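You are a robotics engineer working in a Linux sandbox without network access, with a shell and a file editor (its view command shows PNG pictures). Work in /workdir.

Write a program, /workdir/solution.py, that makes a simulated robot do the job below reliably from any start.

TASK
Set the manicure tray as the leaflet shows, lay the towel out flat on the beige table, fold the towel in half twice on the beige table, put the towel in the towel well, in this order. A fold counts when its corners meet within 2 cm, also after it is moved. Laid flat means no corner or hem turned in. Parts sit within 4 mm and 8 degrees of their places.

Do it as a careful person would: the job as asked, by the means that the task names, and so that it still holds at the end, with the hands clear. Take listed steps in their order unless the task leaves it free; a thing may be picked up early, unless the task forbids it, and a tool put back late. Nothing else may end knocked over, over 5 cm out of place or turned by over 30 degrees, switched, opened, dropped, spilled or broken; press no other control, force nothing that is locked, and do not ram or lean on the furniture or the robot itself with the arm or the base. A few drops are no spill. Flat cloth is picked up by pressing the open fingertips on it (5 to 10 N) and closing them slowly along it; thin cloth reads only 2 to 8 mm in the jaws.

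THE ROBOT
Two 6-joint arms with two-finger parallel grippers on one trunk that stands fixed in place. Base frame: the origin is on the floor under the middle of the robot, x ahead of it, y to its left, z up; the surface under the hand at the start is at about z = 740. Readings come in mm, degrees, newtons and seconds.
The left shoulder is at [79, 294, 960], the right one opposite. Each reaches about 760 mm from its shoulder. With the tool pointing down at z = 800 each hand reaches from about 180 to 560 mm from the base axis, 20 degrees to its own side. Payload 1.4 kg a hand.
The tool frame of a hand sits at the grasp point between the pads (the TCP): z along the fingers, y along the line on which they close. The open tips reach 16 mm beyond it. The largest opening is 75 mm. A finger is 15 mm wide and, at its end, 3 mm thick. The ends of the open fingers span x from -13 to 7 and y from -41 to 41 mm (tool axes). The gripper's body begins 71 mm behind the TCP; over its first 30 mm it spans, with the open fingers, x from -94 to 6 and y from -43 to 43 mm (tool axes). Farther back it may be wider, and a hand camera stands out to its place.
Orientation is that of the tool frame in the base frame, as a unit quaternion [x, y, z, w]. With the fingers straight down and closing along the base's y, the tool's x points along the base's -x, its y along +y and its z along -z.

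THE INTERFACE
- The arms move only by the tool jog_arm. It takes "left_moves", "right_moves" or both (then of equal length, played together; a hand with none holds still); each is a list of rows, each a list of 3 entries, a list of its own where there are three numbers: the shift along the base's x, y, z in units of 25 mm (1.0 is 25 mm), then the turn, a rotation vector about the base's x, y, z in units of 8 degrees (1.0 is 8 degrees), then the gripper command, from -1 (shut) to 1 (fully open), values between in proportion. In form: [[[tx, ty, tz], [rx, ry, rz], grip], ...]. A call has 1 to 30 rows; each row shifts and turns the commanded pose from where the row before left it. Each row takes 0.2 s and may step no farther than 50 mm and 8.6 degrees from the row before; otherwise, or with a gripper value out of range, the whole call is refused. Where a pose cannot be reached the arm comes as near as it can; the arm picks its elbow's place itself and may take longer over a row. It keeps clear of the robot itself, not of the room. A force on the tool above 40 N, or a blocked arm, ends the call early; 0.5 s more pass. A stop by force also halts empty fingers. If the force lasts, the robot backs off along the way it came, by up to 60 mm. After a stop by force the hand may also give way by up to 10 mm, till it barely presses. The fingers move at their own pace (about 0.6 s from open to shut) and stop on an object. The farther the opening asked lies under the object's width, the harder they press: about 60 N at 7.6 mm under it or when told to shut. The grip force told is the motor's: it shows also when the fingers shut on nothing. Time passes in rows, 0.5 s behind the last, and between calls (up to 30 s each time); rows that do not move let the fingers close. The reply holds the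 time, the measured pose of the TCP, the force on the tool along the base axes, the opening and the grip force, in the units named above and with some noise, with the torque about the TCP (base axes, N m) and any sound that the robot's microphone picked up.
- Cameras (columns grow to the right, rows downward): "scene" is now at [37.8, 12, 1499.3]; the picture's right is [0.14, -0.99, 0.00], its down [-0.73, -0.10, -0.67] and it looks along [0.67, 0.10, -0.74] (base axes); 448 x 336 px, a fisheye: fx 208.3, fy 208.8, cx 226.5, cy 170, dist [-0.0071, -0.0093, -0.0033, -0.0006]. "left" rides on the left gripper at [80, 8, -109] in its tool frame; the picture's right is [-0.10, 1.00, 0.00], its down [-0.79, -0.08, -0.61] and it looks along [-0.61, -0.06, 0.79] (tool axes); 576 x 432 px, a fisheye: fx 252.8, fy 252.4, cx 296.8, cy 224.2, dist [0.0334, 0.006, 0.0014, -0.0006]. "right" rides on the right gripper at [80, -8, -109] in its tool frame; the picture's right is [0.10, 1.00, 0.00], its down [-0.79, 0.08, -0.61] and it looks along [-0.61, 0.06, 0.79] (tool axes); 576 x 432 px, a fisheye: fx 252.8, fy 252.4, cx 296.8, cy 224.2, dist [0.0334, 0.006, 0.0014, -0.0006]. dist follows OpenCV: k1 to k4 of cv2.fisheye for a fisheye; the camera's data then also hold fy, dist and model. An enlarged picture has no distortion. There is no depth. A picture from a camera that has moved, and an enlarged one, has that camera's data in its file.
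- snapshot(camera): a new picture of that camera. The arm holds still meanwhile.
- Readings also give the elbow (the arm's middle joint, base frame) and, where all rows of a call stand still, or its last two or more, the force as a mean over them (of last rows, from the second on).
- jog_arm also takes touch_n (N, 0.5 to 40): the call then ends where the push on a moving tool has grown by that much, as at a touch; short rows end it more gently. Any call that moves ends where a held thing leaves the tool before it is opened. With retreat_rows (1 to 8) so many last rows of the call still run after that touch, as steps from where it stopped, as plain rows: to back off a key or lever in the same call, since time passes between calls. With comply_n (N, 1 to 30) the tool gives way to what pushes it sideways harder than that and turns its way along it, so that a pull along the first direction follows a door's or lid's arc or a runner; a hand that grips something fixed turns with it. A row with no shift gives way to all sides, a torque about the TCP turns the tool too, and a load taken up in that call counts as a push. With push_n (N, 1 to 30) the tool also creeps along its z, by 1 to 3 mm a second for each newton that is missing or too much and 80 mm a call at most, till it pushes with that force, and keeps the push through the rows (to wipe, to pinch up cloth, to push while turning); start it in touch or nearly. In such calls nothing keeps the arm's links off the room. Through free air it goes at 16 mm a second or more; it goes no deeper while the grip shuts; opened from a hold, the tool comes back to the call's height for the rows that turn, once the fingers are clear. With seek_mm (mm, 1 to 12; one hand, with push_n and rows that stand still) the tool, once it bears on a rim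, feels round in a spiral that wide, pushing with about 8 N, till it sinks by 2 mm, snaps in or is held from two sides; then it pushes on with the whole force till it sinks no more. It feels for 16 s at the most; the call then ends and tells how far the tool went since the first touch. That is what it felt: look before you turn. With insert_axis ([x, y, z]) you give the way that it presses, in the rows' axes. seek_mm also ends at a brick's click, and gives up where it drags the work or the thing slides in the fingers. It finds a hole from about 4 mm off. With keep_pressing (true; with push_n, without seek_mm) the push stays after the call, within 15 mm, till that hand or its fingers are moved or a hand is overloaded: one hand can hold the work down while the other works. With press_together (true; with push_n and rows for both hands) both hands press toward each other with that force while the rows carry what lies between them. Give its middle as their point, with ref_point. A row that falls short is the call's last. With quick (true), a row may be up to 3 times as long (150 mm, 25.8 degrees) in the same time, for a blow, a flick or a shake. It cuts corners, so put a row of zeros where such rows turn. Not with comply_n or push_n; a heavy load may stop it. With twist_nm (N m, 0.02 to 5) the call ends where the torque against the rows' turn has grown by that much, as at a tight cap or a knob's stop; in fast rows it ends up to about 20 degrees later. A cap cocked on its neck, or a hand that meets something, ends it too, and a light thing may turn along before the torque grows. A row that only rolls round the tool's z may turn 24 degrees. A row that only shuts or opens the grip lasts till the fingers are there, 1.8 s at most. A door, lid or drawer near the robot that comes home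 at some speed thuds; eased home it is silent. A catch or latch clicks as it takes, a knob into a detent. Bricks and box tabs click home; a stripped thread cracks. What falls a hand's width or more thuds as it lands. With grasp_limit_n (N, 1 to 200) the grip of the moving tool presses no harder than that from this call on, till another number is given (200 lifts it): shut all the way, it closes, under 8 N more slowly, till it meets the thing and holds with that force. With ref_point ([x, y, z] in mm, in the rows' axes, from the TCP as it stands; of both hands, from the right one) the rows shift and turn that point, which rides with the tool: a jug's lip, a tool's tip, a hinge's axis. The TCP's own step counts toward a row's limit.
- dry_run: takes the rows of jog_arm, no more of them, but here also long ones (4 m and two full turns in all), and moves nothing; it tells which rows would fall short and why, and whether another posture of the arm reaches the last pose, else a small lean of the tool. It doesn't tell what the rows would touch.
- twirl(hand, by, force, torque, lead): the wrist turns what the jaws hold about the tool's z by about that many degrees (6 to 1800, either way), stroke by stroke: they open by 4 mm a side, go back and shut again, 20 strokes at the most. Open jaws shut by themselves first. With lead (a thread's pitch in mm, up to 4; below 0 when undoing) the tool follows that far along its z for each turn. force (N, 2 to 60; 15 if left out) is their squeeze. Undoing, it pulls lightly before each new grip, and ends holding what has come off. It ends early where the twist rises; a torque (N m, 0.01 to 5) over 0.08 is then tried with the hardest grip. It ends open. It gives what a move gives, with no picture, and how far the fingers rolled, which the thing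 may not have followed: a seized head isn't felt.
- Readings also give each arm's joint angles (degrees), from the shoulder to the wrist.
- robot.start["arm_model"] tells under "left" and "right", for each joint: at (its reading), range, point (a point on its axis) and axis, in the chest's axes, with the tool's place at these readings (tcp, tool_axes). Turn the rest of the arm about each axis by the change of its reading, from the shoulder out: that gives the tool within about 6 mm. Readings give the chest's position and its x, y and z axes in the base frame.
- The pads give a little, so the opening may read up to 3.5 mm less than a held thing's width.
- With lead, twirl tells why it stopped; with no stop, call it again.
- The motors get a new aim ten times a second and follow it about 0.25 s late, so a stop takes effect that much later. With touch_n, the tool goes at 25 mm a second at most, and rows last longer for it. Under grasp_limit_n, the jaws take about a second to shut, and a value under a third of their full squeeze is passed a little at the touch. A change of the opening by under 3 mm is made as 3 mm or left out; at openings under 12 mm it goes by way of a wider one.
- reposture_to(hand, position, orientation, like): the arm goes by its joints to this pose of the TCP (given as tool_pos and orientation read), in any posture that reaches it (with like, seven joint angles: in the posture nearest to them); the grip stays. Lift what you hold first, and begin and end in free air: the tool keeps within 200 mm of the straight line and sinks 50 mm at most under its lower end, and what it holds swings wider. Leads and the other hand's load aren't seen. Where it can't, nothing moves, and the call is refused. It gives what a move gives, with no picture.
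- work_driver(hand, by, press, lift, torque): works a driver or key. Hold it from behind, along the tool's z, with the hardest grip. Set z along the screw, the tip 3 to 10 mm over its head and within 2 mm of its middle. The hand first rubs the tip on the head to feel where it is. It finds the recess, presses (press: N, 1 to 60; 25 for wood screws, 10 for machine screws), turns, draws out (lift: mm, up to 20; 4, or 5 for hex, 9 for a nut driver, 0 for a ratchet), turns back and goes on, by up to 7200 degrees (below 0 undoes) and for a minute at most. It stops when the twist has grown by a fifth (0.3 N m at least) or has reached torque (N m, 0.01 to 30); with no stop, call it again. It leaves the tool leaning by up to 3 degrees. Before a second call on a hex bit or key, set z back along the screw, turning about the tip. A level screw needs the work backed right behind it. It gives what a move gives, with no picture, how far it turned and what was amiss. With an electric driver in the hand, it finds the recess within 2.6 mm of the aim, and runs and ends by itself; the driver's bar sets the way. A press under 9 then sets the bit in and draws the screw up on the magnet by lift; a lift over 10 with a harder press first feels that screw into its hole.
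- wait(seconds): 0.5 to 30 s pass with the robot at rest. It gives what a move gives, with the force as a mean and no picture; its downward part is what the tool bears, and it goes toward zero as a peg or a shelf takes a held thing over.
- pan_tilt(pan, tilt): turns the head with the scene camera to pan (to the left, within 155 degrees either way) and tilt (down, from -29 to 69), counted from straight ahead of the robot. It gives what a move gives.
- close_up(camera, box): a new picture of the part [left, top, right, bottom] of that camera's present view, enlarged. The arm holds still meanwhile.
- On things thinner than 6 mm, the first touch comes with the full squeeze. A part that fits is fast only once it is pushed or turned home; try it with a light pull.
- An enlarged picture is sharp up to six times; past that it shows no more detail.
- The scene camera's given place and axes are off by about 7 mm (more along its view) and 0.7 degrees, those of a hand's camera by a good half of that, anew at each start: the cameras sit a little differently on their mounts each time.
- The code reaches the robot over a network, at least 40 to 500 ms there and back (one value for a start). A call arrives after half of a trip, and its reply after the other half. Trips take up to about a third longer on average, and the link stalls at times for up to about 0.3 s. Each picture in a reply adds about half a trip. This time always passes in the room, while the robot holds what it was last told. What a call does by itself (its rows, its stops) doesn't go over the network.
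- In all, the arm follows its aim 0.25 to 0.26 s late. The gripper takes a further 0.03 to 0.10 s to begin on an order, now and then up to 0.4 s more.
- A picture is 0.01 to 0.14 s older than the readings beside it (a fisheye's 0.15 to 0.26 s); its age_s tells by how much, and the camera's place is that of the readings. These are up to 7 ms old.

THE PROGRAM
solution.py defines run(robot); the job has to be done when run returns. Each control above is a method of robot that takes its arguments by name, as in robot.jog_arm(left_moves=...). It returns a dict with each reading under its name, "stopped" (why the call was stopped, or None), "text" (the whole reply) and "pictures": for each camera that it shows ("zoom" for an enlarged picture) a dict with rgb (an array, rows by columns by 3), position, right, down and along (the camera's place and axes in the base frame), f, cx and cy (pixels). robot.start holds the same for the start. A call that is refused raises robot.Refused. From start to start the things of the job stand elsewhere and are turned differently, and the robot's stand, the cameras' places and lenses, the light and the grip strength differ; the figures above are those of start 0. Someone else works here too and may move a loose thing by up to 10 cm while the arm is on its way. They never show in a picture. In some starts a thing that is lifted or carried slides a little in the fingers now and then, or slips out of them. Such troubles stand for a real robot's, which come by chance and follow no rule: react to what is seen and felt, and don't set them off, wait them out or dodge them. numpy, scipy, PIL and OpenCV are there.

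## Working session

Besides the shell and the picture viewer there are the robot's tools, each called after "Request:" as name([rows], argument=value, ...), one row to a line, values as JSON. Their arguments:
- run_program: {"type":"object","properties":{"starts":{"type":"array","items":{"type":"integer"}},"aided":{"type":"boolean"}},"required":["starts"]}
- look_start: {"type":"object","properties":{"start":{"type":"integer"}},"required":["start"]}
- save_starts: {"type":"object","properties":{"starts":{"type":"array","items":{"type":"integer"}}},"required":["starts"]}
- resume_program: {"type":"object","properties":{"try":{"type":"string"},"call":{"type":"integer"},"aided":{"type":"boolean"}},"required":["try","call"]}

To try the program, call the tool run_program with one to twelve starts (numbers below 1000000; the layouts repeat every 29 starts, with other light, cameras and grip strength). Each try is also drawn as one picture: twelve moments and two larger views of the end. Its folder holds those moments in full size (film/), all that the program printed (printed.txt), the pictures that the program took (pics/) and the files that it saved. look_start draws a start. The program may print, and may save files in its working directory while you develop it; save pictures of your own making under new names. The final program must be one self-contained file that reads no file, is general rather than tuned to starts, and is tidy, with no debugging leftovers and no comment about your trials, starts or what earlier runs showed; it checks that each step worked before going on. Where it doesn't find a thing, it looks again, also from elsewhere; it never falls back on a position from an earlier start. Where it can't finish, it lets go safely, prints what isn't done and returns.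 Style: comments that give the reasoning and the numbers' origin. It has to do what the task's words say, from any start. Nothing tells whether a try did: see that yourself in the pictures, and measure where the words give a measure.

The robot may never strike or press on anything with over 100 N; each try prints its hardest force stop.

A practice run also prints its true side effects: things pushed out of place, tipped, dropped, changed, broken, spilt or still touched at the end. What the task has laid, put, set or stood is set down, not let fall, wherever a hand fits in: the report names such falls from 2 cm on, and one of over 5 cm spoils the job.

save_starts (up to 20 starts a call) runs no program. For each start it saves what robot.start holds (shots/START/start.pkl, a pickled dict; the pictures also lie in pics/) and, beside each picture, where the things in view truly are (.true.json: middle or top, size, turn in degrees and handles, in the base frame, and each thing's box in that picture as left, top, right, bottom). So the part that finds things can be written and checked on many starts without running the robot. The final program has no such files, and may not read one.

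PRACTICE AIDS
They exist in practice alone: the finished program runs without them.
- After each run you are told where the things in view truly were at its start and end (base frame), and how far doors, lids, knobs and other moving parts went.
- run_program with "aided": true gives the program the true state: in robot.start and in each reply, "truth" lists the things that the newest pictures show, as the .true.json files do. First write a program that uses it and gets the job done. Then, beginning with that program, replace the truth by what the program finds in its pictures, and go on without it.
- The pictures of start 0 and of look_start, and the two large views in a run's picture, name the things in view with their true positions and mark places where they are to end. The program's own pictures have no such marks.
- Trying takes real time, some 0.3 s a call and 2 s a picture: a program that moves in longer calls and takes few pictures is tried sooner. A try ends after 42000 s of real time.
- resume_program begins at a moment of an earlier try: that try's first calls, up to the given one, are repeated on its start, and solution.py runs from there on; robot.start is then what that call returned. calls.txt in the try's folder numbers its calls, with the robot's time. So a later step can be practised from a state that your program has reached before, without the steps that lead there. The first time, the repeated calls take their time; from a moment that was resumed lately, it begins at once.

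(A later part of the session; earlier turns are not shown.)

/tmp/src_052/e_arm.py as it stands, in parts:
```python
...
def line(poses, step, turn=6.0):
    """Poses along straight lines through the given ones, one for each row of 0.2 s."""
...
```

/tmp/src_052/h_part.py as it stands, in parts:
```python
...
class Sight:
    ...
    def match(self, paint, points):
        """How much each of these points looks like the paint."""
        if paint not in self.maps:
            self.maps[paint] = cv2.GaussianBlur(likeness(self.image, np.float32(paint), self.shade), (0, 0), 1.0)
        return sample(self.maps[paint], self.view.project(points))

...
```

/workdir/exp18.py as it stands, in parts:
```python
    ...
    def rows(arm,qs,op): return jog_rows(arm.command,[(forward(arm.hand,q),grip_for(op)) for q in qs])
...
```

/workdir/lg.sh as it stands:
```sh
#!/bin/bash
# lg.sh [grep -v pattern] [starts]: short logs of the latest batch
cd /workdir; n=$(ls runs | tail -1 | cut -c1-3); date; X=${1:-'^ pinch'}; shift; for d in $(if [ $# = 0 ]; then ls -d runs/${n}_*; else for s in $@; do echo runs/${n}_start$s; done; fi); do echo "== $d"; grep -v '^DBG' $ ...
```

View /workdir/v/m.png

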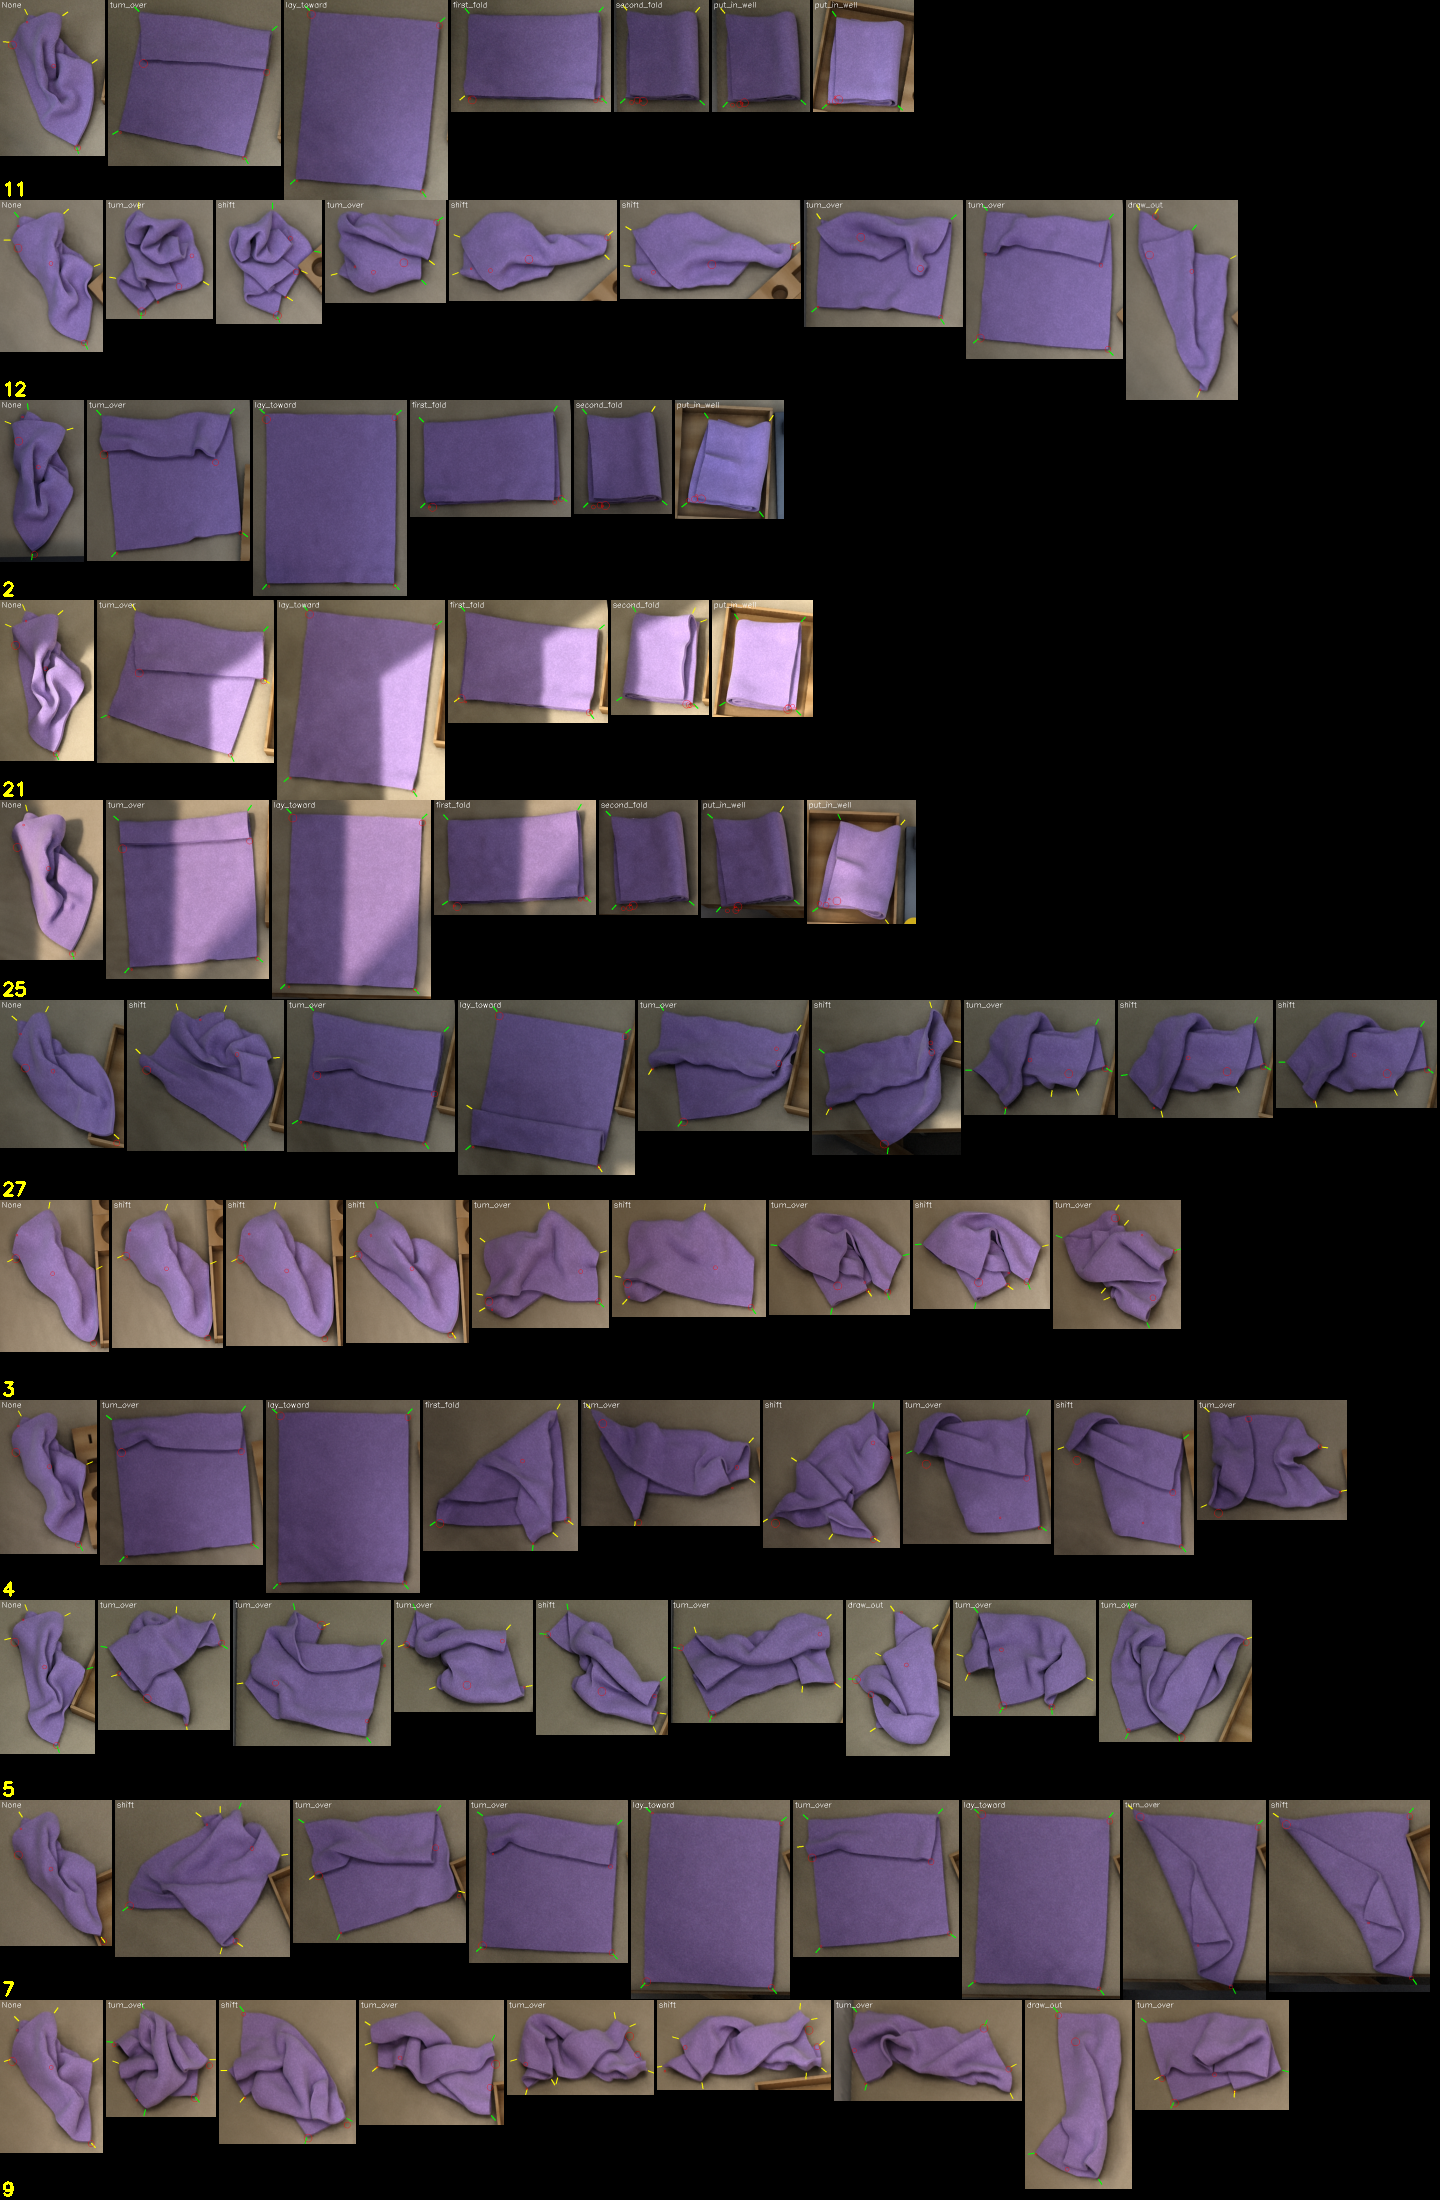

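```bash
cd /workdir && for s in 12 5 9 3; do W=150 ./lg.sh '^  let|^  push|^  room' $s | head -9; done; W=260 ./lg.sh '^  push|^  room' 4 | head -16;  W=260 ./lg.sh '^  push|^  room' 7 | sed -n 10,30p; W=260 ./lg.sh '^  room' 11 25 21 2 | grep -E "==|let|pinch left.*L [24]"
```

```text
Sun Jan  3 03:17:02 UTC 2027
== runs/053_start12
site [260. 160.] 0 fold -1 [360. 168.] 0 194.0 475.0
None t 37 open 0.27 top 808.0 area 234 rect [280. 123.]
 pinch left [437.5 178. ] L 0 op 48.0 cost 62 yaw -261 tilt 20 -> 9.2
 pinch right [332.2 186. ] L 0 op 44.0 cost 34 yaw 39 tilt 44 -> 6.1
turn_over t 131 open 0.21 top 826.0 area 231 rect [198. 168.]
 pinch left [522.4 267.1] L 1 op 54.0 cost 0 yaw 35 tilt 0 -> 4.8
shift t 163 open 0.22 top 823.0 area 208 rect [187. 159.]
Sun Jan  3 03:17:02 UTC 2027
== runs/053_start5
site [270. 112.] 0 fold 1 [360. 120.] -20 202.0 420.0
None t 40 open 0.25 top 809.0 area 225 rect [272. 130.]
 pinch left [441.4 136.3] L 0 op 44.0 cost 40 yaw -84 tilt 44 -> 7.4
 pinch right [341.9 165.5] L 1 op 54.0 cost 65 yaw -181 tilt 30 -> 4.4
turn_over t 143 open 0.3 top 797.0 area 255 rect [212. 204.]
 pinch left [579.  312.1] L 0 op 44.0 cost 29 yaw -35 tilt 30 -> 4.0
 pinch right [459.2 199. ] L 0 op 48.0 cost 27 yaw 56 tilt 38 -> 5.7
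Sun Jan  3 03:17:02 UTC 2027
== runs/053_start9
site [290. 152.] -5 fold -1 [290. 152.] 0 258.0 466.0
None t 50 open 0.26 top 810.0 area 236 rect [275. 126.]
 pinch left [456.1 165.7] L 0 op 48.0 cost 15 yaw -78 tilt 30 -> 7.8
 pinch right [334.  163.6] L 0 op 48.0 cost 33 yaw 52 tilt 49 -> 2.7
turn_over t 139 open 0.26 top 810.0 area 221 rect [164. 190.]
 pinch left [545.1 234.1] L 2 op 64.0 cost 2 yaw -128 tilt 10 -> 9.0
shift t 175 open 0.4 top 788.0 area 332 rect [287. 166.]
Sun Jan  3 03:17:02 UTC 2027
== runs/053_start3
site [310.  96.] 0 fold -1 [310. 120.] 0 274.0 464.0
None t 10 open 0.26 top 814.0 area 235 rect [269. 117.]
 pinch left [563.7 163.7] L 2 op 64.0 cost 13 yaw 30 tilt 30 -> 0.0
 pinch left [560.2 169.8] L 2 op 71.0 cost 12 yaw 30 tilt 30 -> 0.0
 pinch left [556.7 175.9] L 2 op 75.0 cost 8 yaw 20 tilt 20 -> 0.0
Towel: the left hand got no cloth
shift t 65 open 0.26 top 810.0 area 238 rect [269. 119.]
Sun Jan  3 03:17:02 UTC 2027
== runs/053_start4
site [240. 192.] 0 fold -1 [290. 216.] 0 208.0 526.0
None t 10 open 0.25 top 813.0 area 220 rect [276. 119.]
 pinch left [459.4 253.1] L 2 op 56.0 cost 31 yaw 55 tilt 30 -> 2.8
 pinch right [328.2 168.5] L 1 op 54.0 cost 13 yaw 77 tilt 20 -> 6.0
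turn_over t 89 open 0.79 top 764.0 area 699 rect [276. 264.]
 pinch left [327.  417.2] L 1 op 54.0 cost 7 yaw -67 tilt 0 -> 4.0
 pinch right [348.9 193.5] L 1 op 54.0 cost 17 yaw -247 tilt 20 -> 4.4
  let ['r miss [2,3,3] slant 1 yaw -0','l miss [-1,-1,-2] slant 10 yaw 1'] [[275,204],[275,437]] [[265,455,776],[271,212,774],[563,197,748],[565,452,745]]
lay_toward t 169 open 1.0 top 751.0 area 875 rect [342. 262.]
 pinch left [271.9 439.4] L 1 op 54.0 cost 13 yaw -72 tilt 10 -> 5.6
 pinch right [271.3 211.8] L 1 op 54.0 cost 18 yaw 86 tilt 30 -> 5.6
Towel: the free hem has not come down flat
  let ['r miss [-3,3,-3] slant 34 yaw -2'] [[492,232]] [[485,482,874],[491,228,865],[311,227,743],[307,482,743]]
  let ['l miss [-2,3,-1] slant 0 yaw 0'] [[298,285]] [[291,309,763],[435,313,748],[316,224,743],[310,479,751]]
turn_over t 194 open 0.59 top 775.0 area 521 rect [232. 271.]
 pinch left [381.6 413.3] L 1 op 54.0 cost 29 yaw -44 tilt 20 -> 4.3
 pinch right [422.1 245.2] L 2 op 64.0 cost 31 yaw 87 tilt 38 -> 8.2
turn_over t 280 open 0.78 top 763.0 area 684 rect [274. 270.]
 pinch left [331.8 467.5] L 1 op 54.0 cost 21 yaw 86 tilt 38 -> 4.8
 pinch right [319.6 241.8] L 1 op 54.0 cost 14 yaw -261 tilt 30 -> 5.0
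  let ['r miss [-1,0,-4] slant 0 yaw -0','l miss [-3,-3,-2] slant 1 yaw 0'] [[264,221],[265,454]] [[559,458,743],[538,201,746],[263,222,773],[263,468,774]]
lay_toward t 373 open 1.0 top 748.0 area 870 rect [339. 263.]
 pinch left [261.2 454.8] L 1 op 54.0 cost 18 yaw -71 tilt 20 -> 3.8
 pinch right [240.9 246.3] L 0 op 44.0 cost 31 yaw -47 tilt 30 -> 3.4
turn_over t 457 open 0.76 top 763.0 area 654 rect [258. 272.]
 pinch left [336.4 443.1] L 1 op 54.0 cost 12 yaw -65 tilt 10 -> 3.8
 pinch right [360.8 217.3] L 1 op 54.0 cost 11 yaw -265 tilt 30 -> 4.5
  let ['r miss [2,2,3] slant 10 yaw 0','l miss [0,-1,-2] slant 10 yaw 0'] [[265,222],[265,455]] [[258,473,788],[265,225,780],[551,205,749],[564,461,745]]
lay_toward t 550 open 1.0 top 750.0 area 868 rect [342. 262.]
 pinch left [269.7 458. ] L 1 op 54.0 cost 18 yaw -74 tilt 20 -> 4.2
 pinch right [248.3 250.5] L 0 op 44.0 cost 28 yaw 78 tilt 44 -> 5.8
Towel: no clear way to carry the cloth
turn_over t 629 open 0.63 top 778.0 area 543 rect [345. 265.]
 pinch left [326.5 256.5] L 1 op 56.0 cost 0 yaw -5 tilt 0 -> 4.2
shift t 664 open 0.61 top 779.0 area 521 rect [349. 258.]
== runs/053_start11
 pinch left [430.4 311.6] L 2 op 56.0 cost 11 yaw 35 tilt 10 -> 3.6
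  let ['r miss [3,3,-1] slant 1 yaw 0','l miss [3,-4,-1] slant 1 yaw 0'] [[285,220],[305,449]] [[297,469,774],[282,213,780],[578,184,747],[600,442,747]]
  let ['r miss [1,2,-1] slant 10 yaw 0','l miss [1,-4,-3] slant 9 yaw -1'] [[333,246],[336,475]] [[330,492,775],[330,234,776],[295,228,743],[295,486,743]]
 pinch left [364.1 272. ] L 2 op 58.0 cost 0 yaw 0 tilt 0 -> 8.0
  let ['l miss [1,-3,0] slant 11 yaw -0'] [[364,444]] [[293,483,752],[297,435,821],[309,409,785],[291,478,743]]
  let ['l miss [1,-3,0] slant 11 yaw -0'] [[313,437]] [[284,475,762],[274,490,770],[290,484,788],[286,471,743]]
 pinch left [334.7 438.3] L 4.7 op 73.0 cost 4 yaw -88 tilt 10 -> 14.0
  let ['l miss [5,0,-4] slant 1 yaw -0'] [[409,59]] [[392,99,788],[385,115,801],[419,103,828],[396,99,768]]
== runs/053_start25
 pinch left [545.1 278.6] L 2 op 56.0 cost 4 yaw 30 tilt 0 -> 7.3
  let ['r miss [3,3,-3] slant 20 yaw 1','l miss [2,-2,-1] slant 19 yaw -0'] [[325,145],[326,373]] [[315,386,779],[323,136,780],[607,120,749],[617,379,743]]
  let ['r miss [0,3,5] slant 11 yaw 0','l miss [-1,-1,-3] slant 20 yaw -1'] [[341,175],[331,406]] [[320,422,785],[339,166,777],[304,153,743],[288,411,743]]
 pinch left [372.7 203.5] L 2 op 58.0 cost 0 yaw 4 tilt 0 -> 8.3
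  let ['l miss [0,-3,1] slant 11 yaw 0'] [[360,374]] [[287,410,754],[290,370,820],[303,335,786],[286,405,743]]
  let ['l miss [0,-3,1] slant 11 yaw 0'] [[303,368]] [[267,397,760],[253,410,766],[274,407,791],[274,396,747]]
 pinch left [326.1 370.7] L 4.7 op 73.0 cost 2 yaw -83 tilt 10 -> 11.8
  let ['l miss [3,-6,2] slant 32 yaw -4'] [[476,-133]] [[477,-91,772],[459,-79,777],[463,-80,816],[466,-106,770]]
== runs/053_start21
 pinch left [487.4 350.2] L 2 op 56.0 cost 18 yaw 2 tilt 20 -> 7.2
  let ['r miss [4,1,-2] slant 1 yaw -0','l miss [-1,-4,-2] slant 0 yaw 0'] [[278,236],[295,465]] [[284,486,776],[277,236,778],[563,194,743],[588,451,747]]
  let ['r miss [5,1,-2] slant 10 yaw -0','l miss [1,-5,-3] slant 1 yaw -0'] [[365,216],[378,443]] [[372,466,775],[365,209,779],[319,219,743],[347,475,745]]
 pinch left [411.  426.2] L 2 op 58.0 cost 3 yaw -6 tilt 10 -> 7.6
  let ['l miss [1,0,2] slant 0 yaw 0'] [[392,259]] [[331,264,822],[319,223,749],[318,225,743],[352,300,787]]
 pinch left [381.3 282.8] L 4.7 op 73.0 cost 0 yaw -95 tilt 0 -> 14.1
  let ['l miss [4,1,-2] slant 0 yaw 0'] [[392,93]] [[364,31,804],[361,39,788],[357,49,768],[388,42,831]]
== runs/053_start2
 pinch left [389.5 207.8] L 2 op 56.0 cost 9 yaw 11 tilt 20 -> 4.2
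  let ['r miss [1,6,1] slant 19 yaw 4','l miss [-6,-3,-3] slant 19 yaw -1'] [[286,122],[282,348]] [[280,359,776],[276,104,770],[578,106,743],[575,362,750]]
  let ['r miss [6,4,5] slant 11 yaw 0','l miss [-6,-2,-3] slant 15 yaw 2'] [[343,138],[330,369]] [[321,385,779],[340,129,772],[304,119,743],[286,375,743]]
 pinch left [369.  166.8] L 2 op 58.0 cost 0 yaw 3 tilt 0 -> 7.3
  let ['l miss [3,0,1] slant 9 yaw -0'] [[359,340]] [[284,372,753],[295,340,827],[314,301,805],[284,366,743]]
 pinch left [346.9 329.6] L 4.7 op 73.0 cost 2 yaw -87 tilt 10 -> 13.0
  let ['l miss [6,0,0] slant 22 yaw 0'] [[363,-154]] [[352,-113,775],[340,-100,780],[366,-93,818],[351,-123,763]]
```

```bash
cd /workdir && cat > tools/holds.py <<'E'
# holds.py out height batch start...: each look with the pinches that followed it
import sys,glob,pickle,re,cv2,numpy as np
out,H,b=sys.argv[1],int(sys.argv[2]),sys.argv[3]; rows=[]
for s in sys.argv[4:]:
    s,_,rng=s.partition(':'); d=f'runs/{b}_start{s}'; steps=[]
    for l in open(d+'/log.txt'):
        if re.match(r'\S+ call \d+ t \d+ \[\[',l): steps.append([l.split()[0]])
        m=re.match(r' pinch (\w+) \[ *([-\d.]+) +([-\d.]+) *\] L ([\d.]+) op ([\d.]+) cost \S+ yaw (\S+) tilt (\S+) -> (\S+)',l)
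        if m and steps: steps[-1].append(m.groups())
    fs=sorted(glob.glob(d+'/**/t[0-9][0-9].pkl',recursive=True)); ims=[]
    for k,(f,st) in enumerate(zip(fs,steps)):
        if rng and not int(rng.split('-')[0])<=k<=int(rng.split('-')[-1]): continue
        rgb,low,pts,c=pickle.load(open(f,'rb')); im=np.ascontiguousarray(rgb.transpose(1,0,2)[::-1,::-1]); im=np.clip(im*(110/np.median(im)),0,255).astype(np.uint8); h,w=im.shape[:2]
        px=lambda p:(int(w-1-(p[1]-low[1])/.7),int(h-1-(p[0]-low[0])/.7))
        for j,p in enumerate(c): cv2.putText(im,str(j),(px(p)[0]-6,px(p)[1]+6),0,.7,(255,60,60),2)
        for hand,x,y,L,op,yaw,tilt,wd in st[1:]:
            p=np.array([float(x),float(y)]); a=np.radians(float(yaw)+90); u=np.array([np.cos(a),np.sin(a)])*14; col=(0,255,0) if hand=='left' else (255,255,0)
            cv2.line(im,px(p-u),px(p+u),col,2); cv2.circle(im,px(p),5,col,-1); cv2.putText(im,'L%s %s'%(L,wd),(px(p)[0]+8,px(p)[1]-8),0,.55,col,1)
        cv2.putText(im,'%s.%d>%s x%d y%d'%(s,k,steps[k+1][0] if k+1<len(steps) else '',low[0]+25,low[1]+25),(3,16),0,.55,(255,255,255),1)
        ims.append(cv2.resize(im,None,fx=H/550,fy=H/550,interpolation=cv2.INTER_AREA))
    hh=max(i.shape[0] for i in ims); rows.append(np.hstack([np.pad(i,((0,hh-i.shape[0]),(0,3),(0,0))) for i in ims]))
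W=max(r.shape[1] for r in rows); cv2.imwrite(out,np.vstack([np.pad(r,((0,3),(0,W-r.shape[1]),(0,0))) for r in rows])[...,::-1])
E
python tools/holds.py v/m.png 260 053 5:0-7 9:0-7 3:0-7 12:0-7 4:3-8
```

```text
(no output)
```

View /workdir/v/m.png

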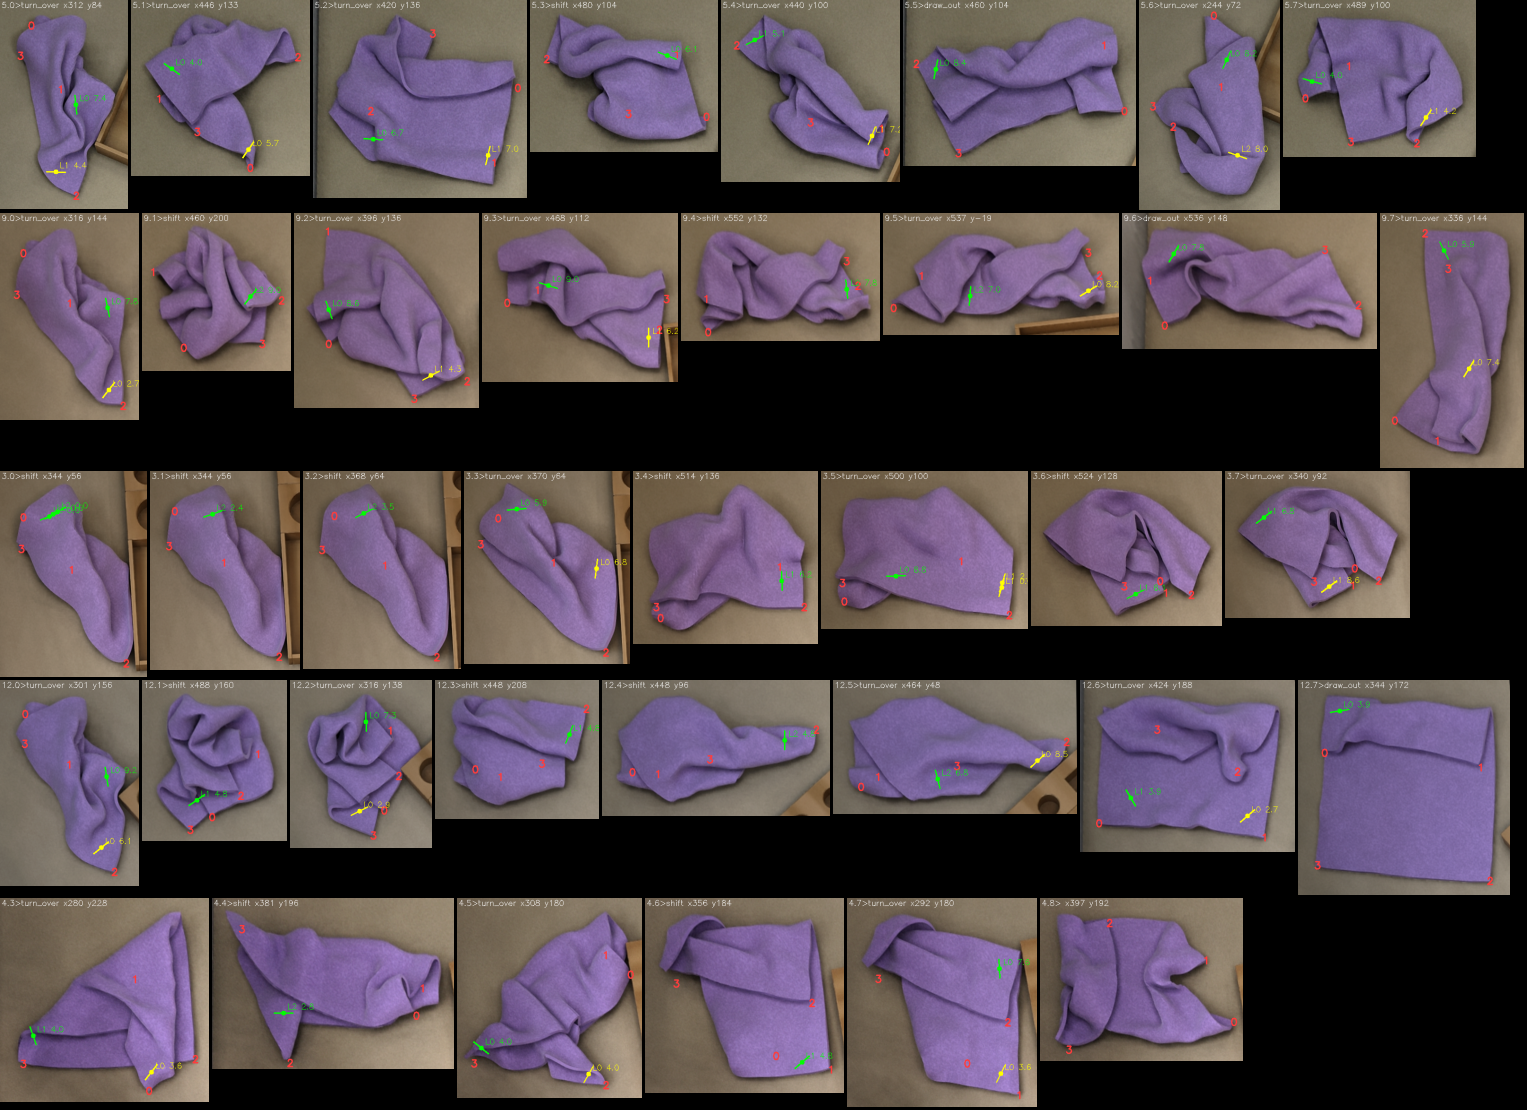

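```bash
cd /workdir && grep -n "def push" -A75 src/j_set.py | sed -n 1,110p; cat runs/053_start14/log.txt; ls runs/053_start14 runs/053_start14/pics runs/053_start4/pics | head -70; grep -n "def see_tray\|def find_tray\|def set_tray\|def overview\|def close_view\|def rest_both\|def go_rest" -A16 src/g_rig.py | head -120
```

```text
479:    def push(self, point, out, length, skip, count):
480-        """Brings a shut fingertip to a point 10 mm under the top of a face that looks toward out, and length mm farther.
481-
482-        count varies the hand's posture from one attempt to the next."""
483-        z, u, v = combinations(np.arange(-10, TIP + 1, 2), *[np.linspace(0, 1, 7)] * 2)
484-        finger = np.c_[7.5 - u * (15 + 0.8 * (TIP - z)), (2 * v - 1) * (3 + 0.4 * (TIP - z)), z - TIP]
485-        turn, pitch, roll = combinations(range(-40, 41, 20), range(0, 61, 15), range(-90, 91, 30))
486-        self.rig.rest_both()
487-        choices = []
488-        for arm in self.rig.arms.values():
489-            R = tool_R(arm.heading(point) + turn, pitch) @ rz(roll)
490-            own = finger @ np.swapaxes(R, 1, 2)
491-            reach = np.where((own[..., 2] < 10) & (np.abs(own @ np.cross(out, UP)) < 8), -own @ out, 0).max(1)
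492-            p = point + reach[:, None] * out - R @ [-1.5, 0, TIP]
493-            cost = 0.2 * (pitch + np.abs(turn)) + reach + np.random.default_rng(count).uniform(0, 10 * count, len(p))
494-            for shift, moved in ((0 * UP, skip), (20 * out, skip), (20 * out + 40 * UP, skip), (-length * out, ORDER + skip)):
495-                joints = arm.inverse(p + shift, R)
496-                cost += strain(arm, joints) + 999 * (arm.margin(joints) < 1) + nearness(self.room.gaps(arm, joints, 0.0, moved))
497-            choices.append((cost.min(), arm, p[cost.argmin()], R[cost.argmin()]))
498-        cost, arm, p, R = min(choices, key=lambda choice: choice[0])
499-        print("  push", arm.hand, cost, R[:, 2], R[:, 1] @ out)
500-        if cost > 999:
501-            raise NoWay("no finger gets there")
502-        end = p - length * out
503-        self.room.travel(arm, arm.inverse(p + 20 * out + 40 * UP, R), 0.0, then=[arm.inverse(end, R)])
504-        arm.through([(p + 20 * out, R)], step=8.0)
505-        arm.settle(p + 18 * out, R, mm=1.2, tries=3)
506-        arm.through([(end + out, R)], step=2.0)
507-        arm.settle(end, R, mm=0.8, tries=3)
508-        arm.through([(end + 4 * out, R)], step=1.0)
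509-        arm.through([(end + 20 * out, R), (end + 20 * out + 40 * UP, R)], step=8.0)
510-
511-    def set_all(self):
512-        """Sets the tray; before each part the head checks where the others are. Returns those that are not in their holes."""
513-        for _ in range(45):
514-            try:
515-                self.rig.rest_both()
516-                with contextlib.suppress(Trouble):
517-                    self.follow_tray()
518-                if all(name in self.sure or self.failures[name] >= 8 for name in ORDER):
519-                    self.check_set()
520-                names = [name for name in ORDER if name not in self.sure and self.failures[name] < 8]
521-                if names:
522-                    self.finder.find_board()
523-                    for name in self.finder.survey(names):
524-                        self.failures[name] += 3
525-                names = [name for name in names if not self.is_set(name)]
526-                if not names:
527-                    break
528-                self.advance(names)
529-            except Trouble as trouble:
530-                print("Tray:", trouble)
531-            if self.held:
532-                # Nowhere could it be set down, and from up here it would break.
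533-                break
534-        return [name for name in ORDER if not self.is_set(name)]
  room 118 42.0 [392.   27.2 -96.3]
  push right 12.273967956173056 [ 0.  0. -1.] -0.5548423605599083
TROUBLE the tray is not in view
runs/053_start14:
calls.txt
film
film.png
log.txt
pics
printed.txt
solution.py

runs/053_start14/pics:
000_left.json
000_left.png
000_right.json
000_right.png
000_scene.json
000_scene.png
010_scene.json
010_scene.png
011_zoom.json
011_zoom.png
012_zoom.json
012_zoom.png
013_zoom.json
013_zoom.png
034_scene.json
034_scene.png
035_zoom.json
035_zoom.png
036_scene.json
036_scene.png
037_zoom.json
037_zoom.png

runs/053_start4/pics:
000_left.json
000_left.png
000_right.json
000_right.png
000_scene.json
000_scene.png
010_scene.json
010_scene.png
011_zoom.json
011_zoom.png
012_zoom.json
012_zoom.png
013_zoom.json
013_zoom.png
014_scene.json
014_scene.png
015_zoom.json
015_zoom.png
019_scene.json
019_scene.png
028_scene.json
028_scene.png
051_scene.json
051_scene.png
052_zoom.json
052_zoom.png
056_scene.json
056_scene.png
064_scene.json
064_scene.png
085_scene.json
085_scene.png
094_scene.json
094_scene.png
095_zoom.json
095_zoom.png
68:    def overview(self):
69-        self.wide = self._head_view(self.robot.snapshot(camera="scene")["pictures"]["scene"])
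70-        return self.wide
71-
72:    def close_view(self, points, border=4):
73-        box = box_around(self.wide, points, border, 74)
74-        return self._head_view(self.robot.close_up(camera="scene", box=box)["pictures"]["zoom"])
75-
76-    def table_colour(self):
77-        plan = Plan(self.wide, (270, -600), (600, 400), TABLE_Z, 6.0)
78-        return commonest(plan.rgb[plan.seen])
79-
80-    def tray_corners(self, place=None):
81-        R, p = tray_pose(self.tray if place is None else place)
82-        return np.array([[a * TRAY_HALF[0], b * TRAY_HALF[1], TRAY_TOP]
83-                         for a, b in ((-1, -1), (1, -1), (1, 1), (-1, 1))]) @ R.T + p
84-
85:    def find_tray(self, filled=()):
86-        """Finds the tray anywhere on the table from the head; returns its fit."""
87-        self.overview()
88-        plan = Plan(self.wide, (150, -500), (800, 450), TABLE_Z + TRAY_TOP, 4.0)
89-        c = log_colour(plan.rgb) - self.table_colour()
90-        # Wood is 0.33 warmer than the table; everything else here is cooler or far redder.
91-        wood = (np.abs(warmth(c) - 0.42) < 0.25) & (np.abs(c[..., 0] - c[..., 1] - 0.15) < 0.2)
92-        wood = wood.astype(np.float32)
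93-        grid = np.dstack(np.meshgrid(np.arange(-55, 56), np.arange(-55, 56))) * plan.mm
94-        best = -1e9
95-        for turn in range(0, 180, 3):
96-            beyond = (np.abs(grid @ rz(turn)[:2, :2]) - TRAY_HALF).max(2)
97-            score = cv2.filter2D(wood, -1, (beyond < 0) - 1.0 * ((beyond > 4) & (beyond < 24)))
98-            if score.max() > best:
99-                best = score.max()
100-                place = np.r_[plan.to_mm(np.unravel_index(score.argmax(), score.shape)[::-1]), turn]
101-        view = self.close_view(self.tray_corners(place))
--
130:    def set_tray(self, place):
131-        self.tray = place
132-        R, p = tray_pose(place)
133-        self.room.solids["tray"] = Solid(p, R, np.r_[TRAY_HALF, TRAY_TOP])
134-
135-    def survey_poses(self, hand):
136-        """Varied poses, well above everything, from which the hand camera sees the tray."""
137-        rng, side, found = np.random.default_rng(0), SIDE[hand], []
138-        for _ in range(900):
139-            p = np.array([rng.uniform(230, 480), self.tray[1] + side * rng.uniform(-40, 260), rng.uniform(915, 960)])
140-            heading = math.degrees(math.atan2(p[1] - 300 * side, p[0] - 60))
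141-            R = tool_R(heading, rng.uniform(-15, 30), rng.uniform(-20, 20)) @ rz(rng.uniform(-90, 90))
142-            mount_p, mount_R = self.arms[hand].mount
143-            eye = p + R @ mount_p
144-            seen = (self.tray_corners() - eye) @ R @ mount_R
145-            # In the camera's axes the gripper hides what lies below the picture's middle.
146-            across, down = np.degrees(np.arctan2(seen[:, :2], seen[:, 2:])).T
--
204:    def go_rest(self, hand):
205-        arm = self.arms[hand]
206-        if np.abs(arm.joints() - self.rest_joints(hand)).max() > 5:
207-            self.room.travel(arm, self.rest_joints(hand), step=45.0)
208-            # The robot's record of the command creeps away from this one by some 0.03 mm a call.
209-            arm.resume(arm.reply)
210-
211:    def rest_both(self):
212-        """The right arm goes first, as it may pen the left one in at the wall; else the other way round."""
213-        try:
214-            self.go_rest("right")
215-        except Trouble:
216-            self.go_rest("left")
217-            self.go_rest("right")
218-        self.go_rest("left")
219-
220-    def calibrate(self):
221-        self.robot.pan_tilt(pan=0, tilt=60)
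222-        self.rest_both()
223-        for _ in range(3):
224-            before = self.tray = tray_place(self.find_tray())
225-            samples = []
226-            for hand, arm in self.arms.items():
227-                for q in self.survey_poses(hand):
```

```bash
cd /workdir && sed -n 100,129p src/g_rig.py; sed -n 432,478p src/j_set.py; grep -n "def follow_tray" -A16 src/j_set.py; cat src/d_tray.py | sed -n 1,128p; python tools/mont.py v/m.png 4 0.9 runs/053_start14/pics/035_zoom.png runs/053_start14/pics/037_zoom.png runs/053_start4/pics/094_scene.png runs/053_start4/pics/095_zoom.png
```

```text
                place = np.r_[plan.to_mm(np.unravel_index(score.argmax(), score.shape)[::-1]), turn]
        view = self.close_view(self.tray_corners(place))
        fits = [fit_tray(view, place + [0, 0, flip + d], filled).refine((14, 9, 6, 4, 3, 2, 2))
                for flip in (0, 180) for d in (-3, 0, 3)]
        fit = max(fits, key=lambda f: f.count)
        if fit.share < 0.55 or fit.count < 180:
            raise Trouble("the tray is not in view")
        return fit

    def find_table(self):
        """Finds the table's front and left edges, and with them the wall and the window sill.

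        The wall stands 15 mm behind the left edge; the sill juts out by 50 mm."""
        view = self.close_view(np.array([[150.0, 100.0, TABLE_Z], [150.0, 620.0, TABLE_Z], [750.0, 620.0, TABLE_Z]]))
        plan = Plan(view, (120, 120), (700, 660), TABLE_Z, 2.0)
        c = cv2.GaussianBlur(log_colour(plan.rgb), (0, 0), 0.8)
        x, y = plan.xy[0, :, 0], plan.xy[:, 0, 1]
        # The grey wall is about 0.25 cooler than the table.
        cooler = np.median(warmth(c[:-8, x > 300]) - warmth(c[8:, x > 300]), 1) * (y[4:-4] > 340)
        if cooler.max() < 0.08:
            raise Trouble("the table's edge is not in view")
        self.side = float(y[4:-4][cooler > 0.9 * cooler.max()].mean()) - 4
        # In front, the table's rim is the last step from dark to light; beyond it only shadows vary.
        light = c[y < self.side - 20].mean(2)
        lighter = np.percentile(light[:, 6:] - light[:, :-6], 35, axis=0) * (x[3:-3] < 340)
        peaks = (lighter == ndimage.maximum_filter1d(lighter, 7)) & (lighter > min(0.15, 0.9 * lighter.max()))
        self.front = float(x[3:-3][peaks].max())
        self.room.solids["wall"] = upright_box([-600, self.side + 12, 0], [1500, self.side + 500, 2500])
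        self.room.solids["sill"] = upright_box([-600, self.side - 38, 985], [self.front + 200, self.side + 500, 1035])

                    return hole, part
        return hole, None

    def check_set(self):
        """Looks whether the parts that were seen in their holes are still there; a hand looks for those that the head doesn't make out."""
        head = self.finder.head_sight(self.rig.tray_corners())
        for name in [name for name in ORDER if name in self.sure]:
            if self.finder.footed(self.hole(name), [head]).quality < SEEN - 0.05 and not self.inspect(name)[1]:
                self.sure.discard(name)
                self.finder.note(name, None)

    def stand_file_up(self):
        """The thin file may fall over in its slot by 5 degrees, which takes its middle 4 mm off; a push to within
        3 mm of upright makes it stand again. Tells whether it stands upright in the end."""
        for count in range(5):
            hole, part = self.inspect("file")
            lean = (part.at(100) - hole.at(100)) @ hole.R[:, 1] if part else 0.0
            print("  lean %.1f" % lean, part and part.quality)
            if abs(lean) < 4.5 or count == 4:
                return bool(part) and abs(lean) < 4.5
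            out = np.sign(lean) * hole.R[:, 1]
            with contextlib.suppress(Trouble):
                # Its foot stays at the far wall, 0.8 mm off the middle.
                self.push(hole.at(100) + 1.2 * out, out, 0.0, ("file",), count)

    def make_room(self, home):
        """The towel is 260 mm wide and the hands need 60 mm on either side. If there is less between the tray and the
        wall, the tray is slid to the right: by 42 mm from its first place at the most, and not up to other things."""
        rig = self.rig
        others = [solid for name, solid in self.room.solids.items() if name not in ORDER + ("tray",)]
        for count in range(3):
            corners = rig.tray_corners()
            rim = np.linspace(corners, np.roll(corners, 1, 0), 30).reshape(-1, 3) - 18 * UP
            free = max((mm for mm in range(150) if all(solid.distance(rim - [0, mm / k, 0]).min() > 5 for solid in others for k in (1, 2))), default=0)
            length = min(free, rig.tray[1] - home[1] + 42, corners[:, 1].max() + 400 - rig.side)
            print("  room", free, length, rig.tray)
            if length < 12:
                return
            # The finger pushes on the well's wall, as nearly in line with the tray's middle as may be.
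            R, p = tray_pose(rig.tray)
            way, start = -R[1, :2], np.array([0.0, -5.0])
            wall = start + way * np.min((WELL_HALF + np.sign(way) * (WELL_CENTRE - start)) / (np.abs(way) + 1e-9))
            with contextlib.suppress(Trouble):
                self.push(p + R @ at(wall, TRAY_TOP - 10), np.array([0.0, 1.0, 0.0]), length, ("tray",), count)
            rig.rest_both()
            self.follow_tray()

65:    def follow_tray(self):
66-        """Looks whether the tray has been moved; what stands in it has then gone along."""
67-        rig, filled = self.rig, self.filled()
68-        rig.overview()
69-        fit = fit_tray(rig.close_view(rig.tray_corners()), rig.tray, filled)
70-        place = tray_place(fit if fit.count > 130 and fit.share > 0.45 else rig.find_tray(filled))
71-        if (np.abs(wrap(place - rig.tray)) > [3.0, 3.0, 1.0]).any():
72-            rig.set_tray(place)
73-            for name in filled:
74-                self.finder.note(name, self.hole(name))
75-
76-    def rate(self, arm, name, foot, p, R, opening, back, most, spare):
77-        """Tool poses round a part whose foot is there, raised by up to most mm till the tips clear what is under them, and their costs.
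78-
79-        They must keep spare mm off things, and spare degrees off the joints' limits."""
80-        tips = p[:, None] + np.transpose(combinations([-9, 6], np.r_[-1, -0.6, 0.6, 1] * (opening / 2 + 3), [TIP])) @ np.swapaxes(R, 1, 2)
81-        rise = np.maximum((self.room.floor(tips, 2.0) + 1.5 - tips[..., 2]).max(1), 0)


# The tray in its own axes (origin on the table under its middle, the holes
# toward +y), measured in rectified close-ups: x, y, half width, half length
# (None for a round hole). Which part goes where is the leaflet's "from above".
TRAY_HALF = np.array([115.0, 155.0])
TRAY_TOP, TRAY_FLOOR = 24.0, 6.0
HOLE_DEPTH = TRAY_TOP - TRAY_FLOOR
WELL_CENTRE, WELL_HALF = np.array([0.0, -62.0]), np.array([109.0, 87.0])
HOLES = {
    "lotion": (-82.0, 122.0, 19.0, None), "cleanser": (-18.0, 122.0, 16.0, None),
    "block": (38.0, 122.0, 13.7, 13.7), "file": (90.0, 122.0, 9.2, 3.2),
    "cup": (-76.0, 60.0, 24.5, None), "jar": (-10.0, 60.0, 21.0, None),
    "pot": (46.0, 60.0, 14.8, None), "pusher": (94.0, 60.0, 7.0, None)}


def outline(x, y, a, b, gap=4.0):
    """Points on a circle or a rectangle, with their outward directions."""
    if b is None:
        t = np.linspace(0, 2 * np.pi, int(2 * np.pi * a / gap) + 6, endpoint=False)
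        n = np.stack([np.cos(t), np.sin(t)], 1)
        return np.array([x, y]) + a * n, n
    pts, out = [], []
    for nx, ny in ((1, 0), (-1, 0), (0, 1), (0, -1)):
        half = b if nx else a
        k = int(2 * half / gap) + 1
        s = (np.arange(k) + 0.5) / k * 2 * (half - 1) - (half - 1)
        pts.append(np.array([x + nx * a, y + ny * b]) + s[:, None] * [abs(ny), abs(nx)])
        out.append(np.tile([nx, ny], (k, 1)))
    return np.vstack(pts), np.vstack(out).astype(float)


def tray_edges(eye, filled=()):
    """Edge points of the tray seen from eye (tray axes), outward directions, and
    whether each is on the outside (wood against table) or a rim (dark against lit)."""
    shapes = [outline(*h) for name, h in HOLES.items() if name not in filled]
    shapes.append(outline(*WELL_CENTRE, *WELL_HALF, gap=8.0))
    rims = sum(len(p) for p, _ in shapes)
    shapes.append(outline(0.0, 0.0, *TRAY_HALF, gap=8.0))
    p, n = np.vstack([p for p, _ in shapes]), np.vstack([n for _, n in shapes])
    outside = np.arange(len(p)) >= rims
    wall_in_view = outside & (((eye[:2] - p) * n).sum(1) > 0)
    return np.c_[p, np.where(wall_in_view, 0.0, TRAY_TOP)], np.c_[n, np.zeros(len(n))], outside


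def warmth(log_rgb):
    return log_rgb[..., 0] - log_rgb[..., 2]


class TrayFit:
    """Pose of the tray in a camera's axes (X = R @ P + t), fitted to its edges."""

    def __init__(self, view, R, t, filled=()):
        self.view, self.R, self.t, self.filled = view, R, t, filled
        self.image = cv2.GaussianBlur(log_colour(view.rgb), (0, 0), 0.6)
        top = np.array([[x, y, TRAY_TOP] for x in range(-100, 101, 10) for y in (-110, -60, -10, 92)])
        px = view.pixels(top @ R.T + t)
        colours = sample(self.image, px[view.inside(px)]) if view.inside(px).any() else np.zeros((1, 3))
        self.wood = np.percentile(warmth(colours), 70)
        self.share, self.count, self.info, self.rms = 0.0, 0, np.zeros((6, 6)), 9.0

    def _edges(self):
        P, N, outside = tray_edges(-self.R.T @ self.t, self.filled)
        X = P @ self.R.T + self.t
        px, n = edge_normals(self.view, X, np.cross(N, UP) @ self.R.T, N @ self.R.T)
        ok = self.view.inside(px, 4) & (X[:, 2] > 0.45 * np.linalg.norm(X, axis=1))
        return P[ok], X[ok], px[ok], n[ok], outside[ok]

    def _scores(self, px, n, outside, reach, width=2):
        s, c = profiles(self.image, px, n, reach + width * 0.5 + 0.5)
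        inner, outer = c[:, :-2 * width], c[:, 2 * width:]
        d = outer - inner
        wood_in = warmth(inner) > self.wood - 0.27
        wood_out = warmth(outer) > self.wood - 0.27
        lit = outer.mean(2) > 3.6
        # Steps of plain brightness: those of its logarithm peak on an edge's dark side.
        light = np.exp(c.mean(2))
        step = (light[:, 2 * width:] - light[:, :-2 * width]) / light.mean(1, keepdims=True)
        rim = step * (wood_in & wood_out & lit)
        side = np.minimum(-1.5 * warmth(d), 1.0) * (wood_in & lit & (np.abs(outer[..., 1] - outer[..., 0] + 0.1) < 0.25))
        return s[width:-width], np.where(outside[:, None], side, rim), wood_in | wood_out

    def search(self, degrees):
        """Coarse start: try turns of the camera, which is what the arm's readings miss most."""
        P, X, px, n, outside = self._edges()
        if len(P) < 30:
            return self
        blur = cv2.GaussianBlur(self.image, (0, 0), 2.0 * self.view.f[0] / 250)
        wood = cv2.erode((warmth(self.image) > self.wood - 0.45).astype(np.float32), np.ones((5, 5)))
        maps = [blur.mean(2), -1.5 * warmth(blur)]
        grad = [np.dstack([cv2.Sobel(m, cv2.CV_32F, 1, 0), cv2.Sobel(m, cv2.CV_32F, 0, 1)]) for m in maps]
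        grad[0] *= wood[..., None]
        steps = np.arange(-degrees, degrees + 0.1, 0.75)
        best = -1e9
        for roll in np.arange(-degrees, degrees + 0.1, 2.0):
            turns = np.array([rz(roll) @ rx(a) @ ry(b) for a in steps for b in steps])
            q = self.view.pixels(np.einsum("kij,nj->kni", turns, X[::2]))
            g = np.where(outside[::2, None], sample(grad[1], q), sample(grad[0], q))
            score = (np.clip((g * n[::2]).sum(2), -0.1, 0.4) * self.view.inside(q)).sum(1)
            if score.max() > best:
                best, turn = score.max(), turns[score.argmax()]
        self.R, self.t = turn @ self.R, turn @ self.t
        return self

    def refine(self, reaches=(9, 6, 4, 3, 2, 2), doubt=30.0):
        # The prior (doubt mm, and a fifth as many degrees) only holds what the edges leave open.
        prior = np.diag([1 / doubt ** 2] * 3 + [(300 / doubt) ** 2] * 3)
        moved = np.zeros(6)
        for reach in reaches:
            P, X, px, n, outside = self._edges()
            if len(P) < 30:
                return self
            s, score, woody = self._scores(px, n, outside, reach)
            off, strength = best_peaks(s, score * np.exp(-0.3 * (s / reach) ** 2))
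            ok = strength > 0.07
            if ok.sum() < 25:
                return self
            J = pose_jacobian(self.view, X, n, np.zeros(3))
            w = np.clip(strength[ok] / 0.25, 0, 1) * np.where(outside[ok], 0.5, 1.0)
            d, H, e = robust_step(J[ok], off[ok], w, prior, moved, max(1.0, reach / 2))
            moved += d
            self.R, self.t = rot(d[3:]) @ self.R, rot(d[3:]) @ self.t + d[:3]
        good = np.abs(e) < 1.0
        self.count, self.info = int(good.sum()), H
        self.share = self.count / max(1, woody.any(1).sum())
        self.rms = float(np.sqrt(np.mean(e[good] ** 2))) if good.any() else 9.0
        self.found = (P[ok], px[ok] + off[ok, None] * n[ok], n[ok], e, outside[ok])
        return self
```

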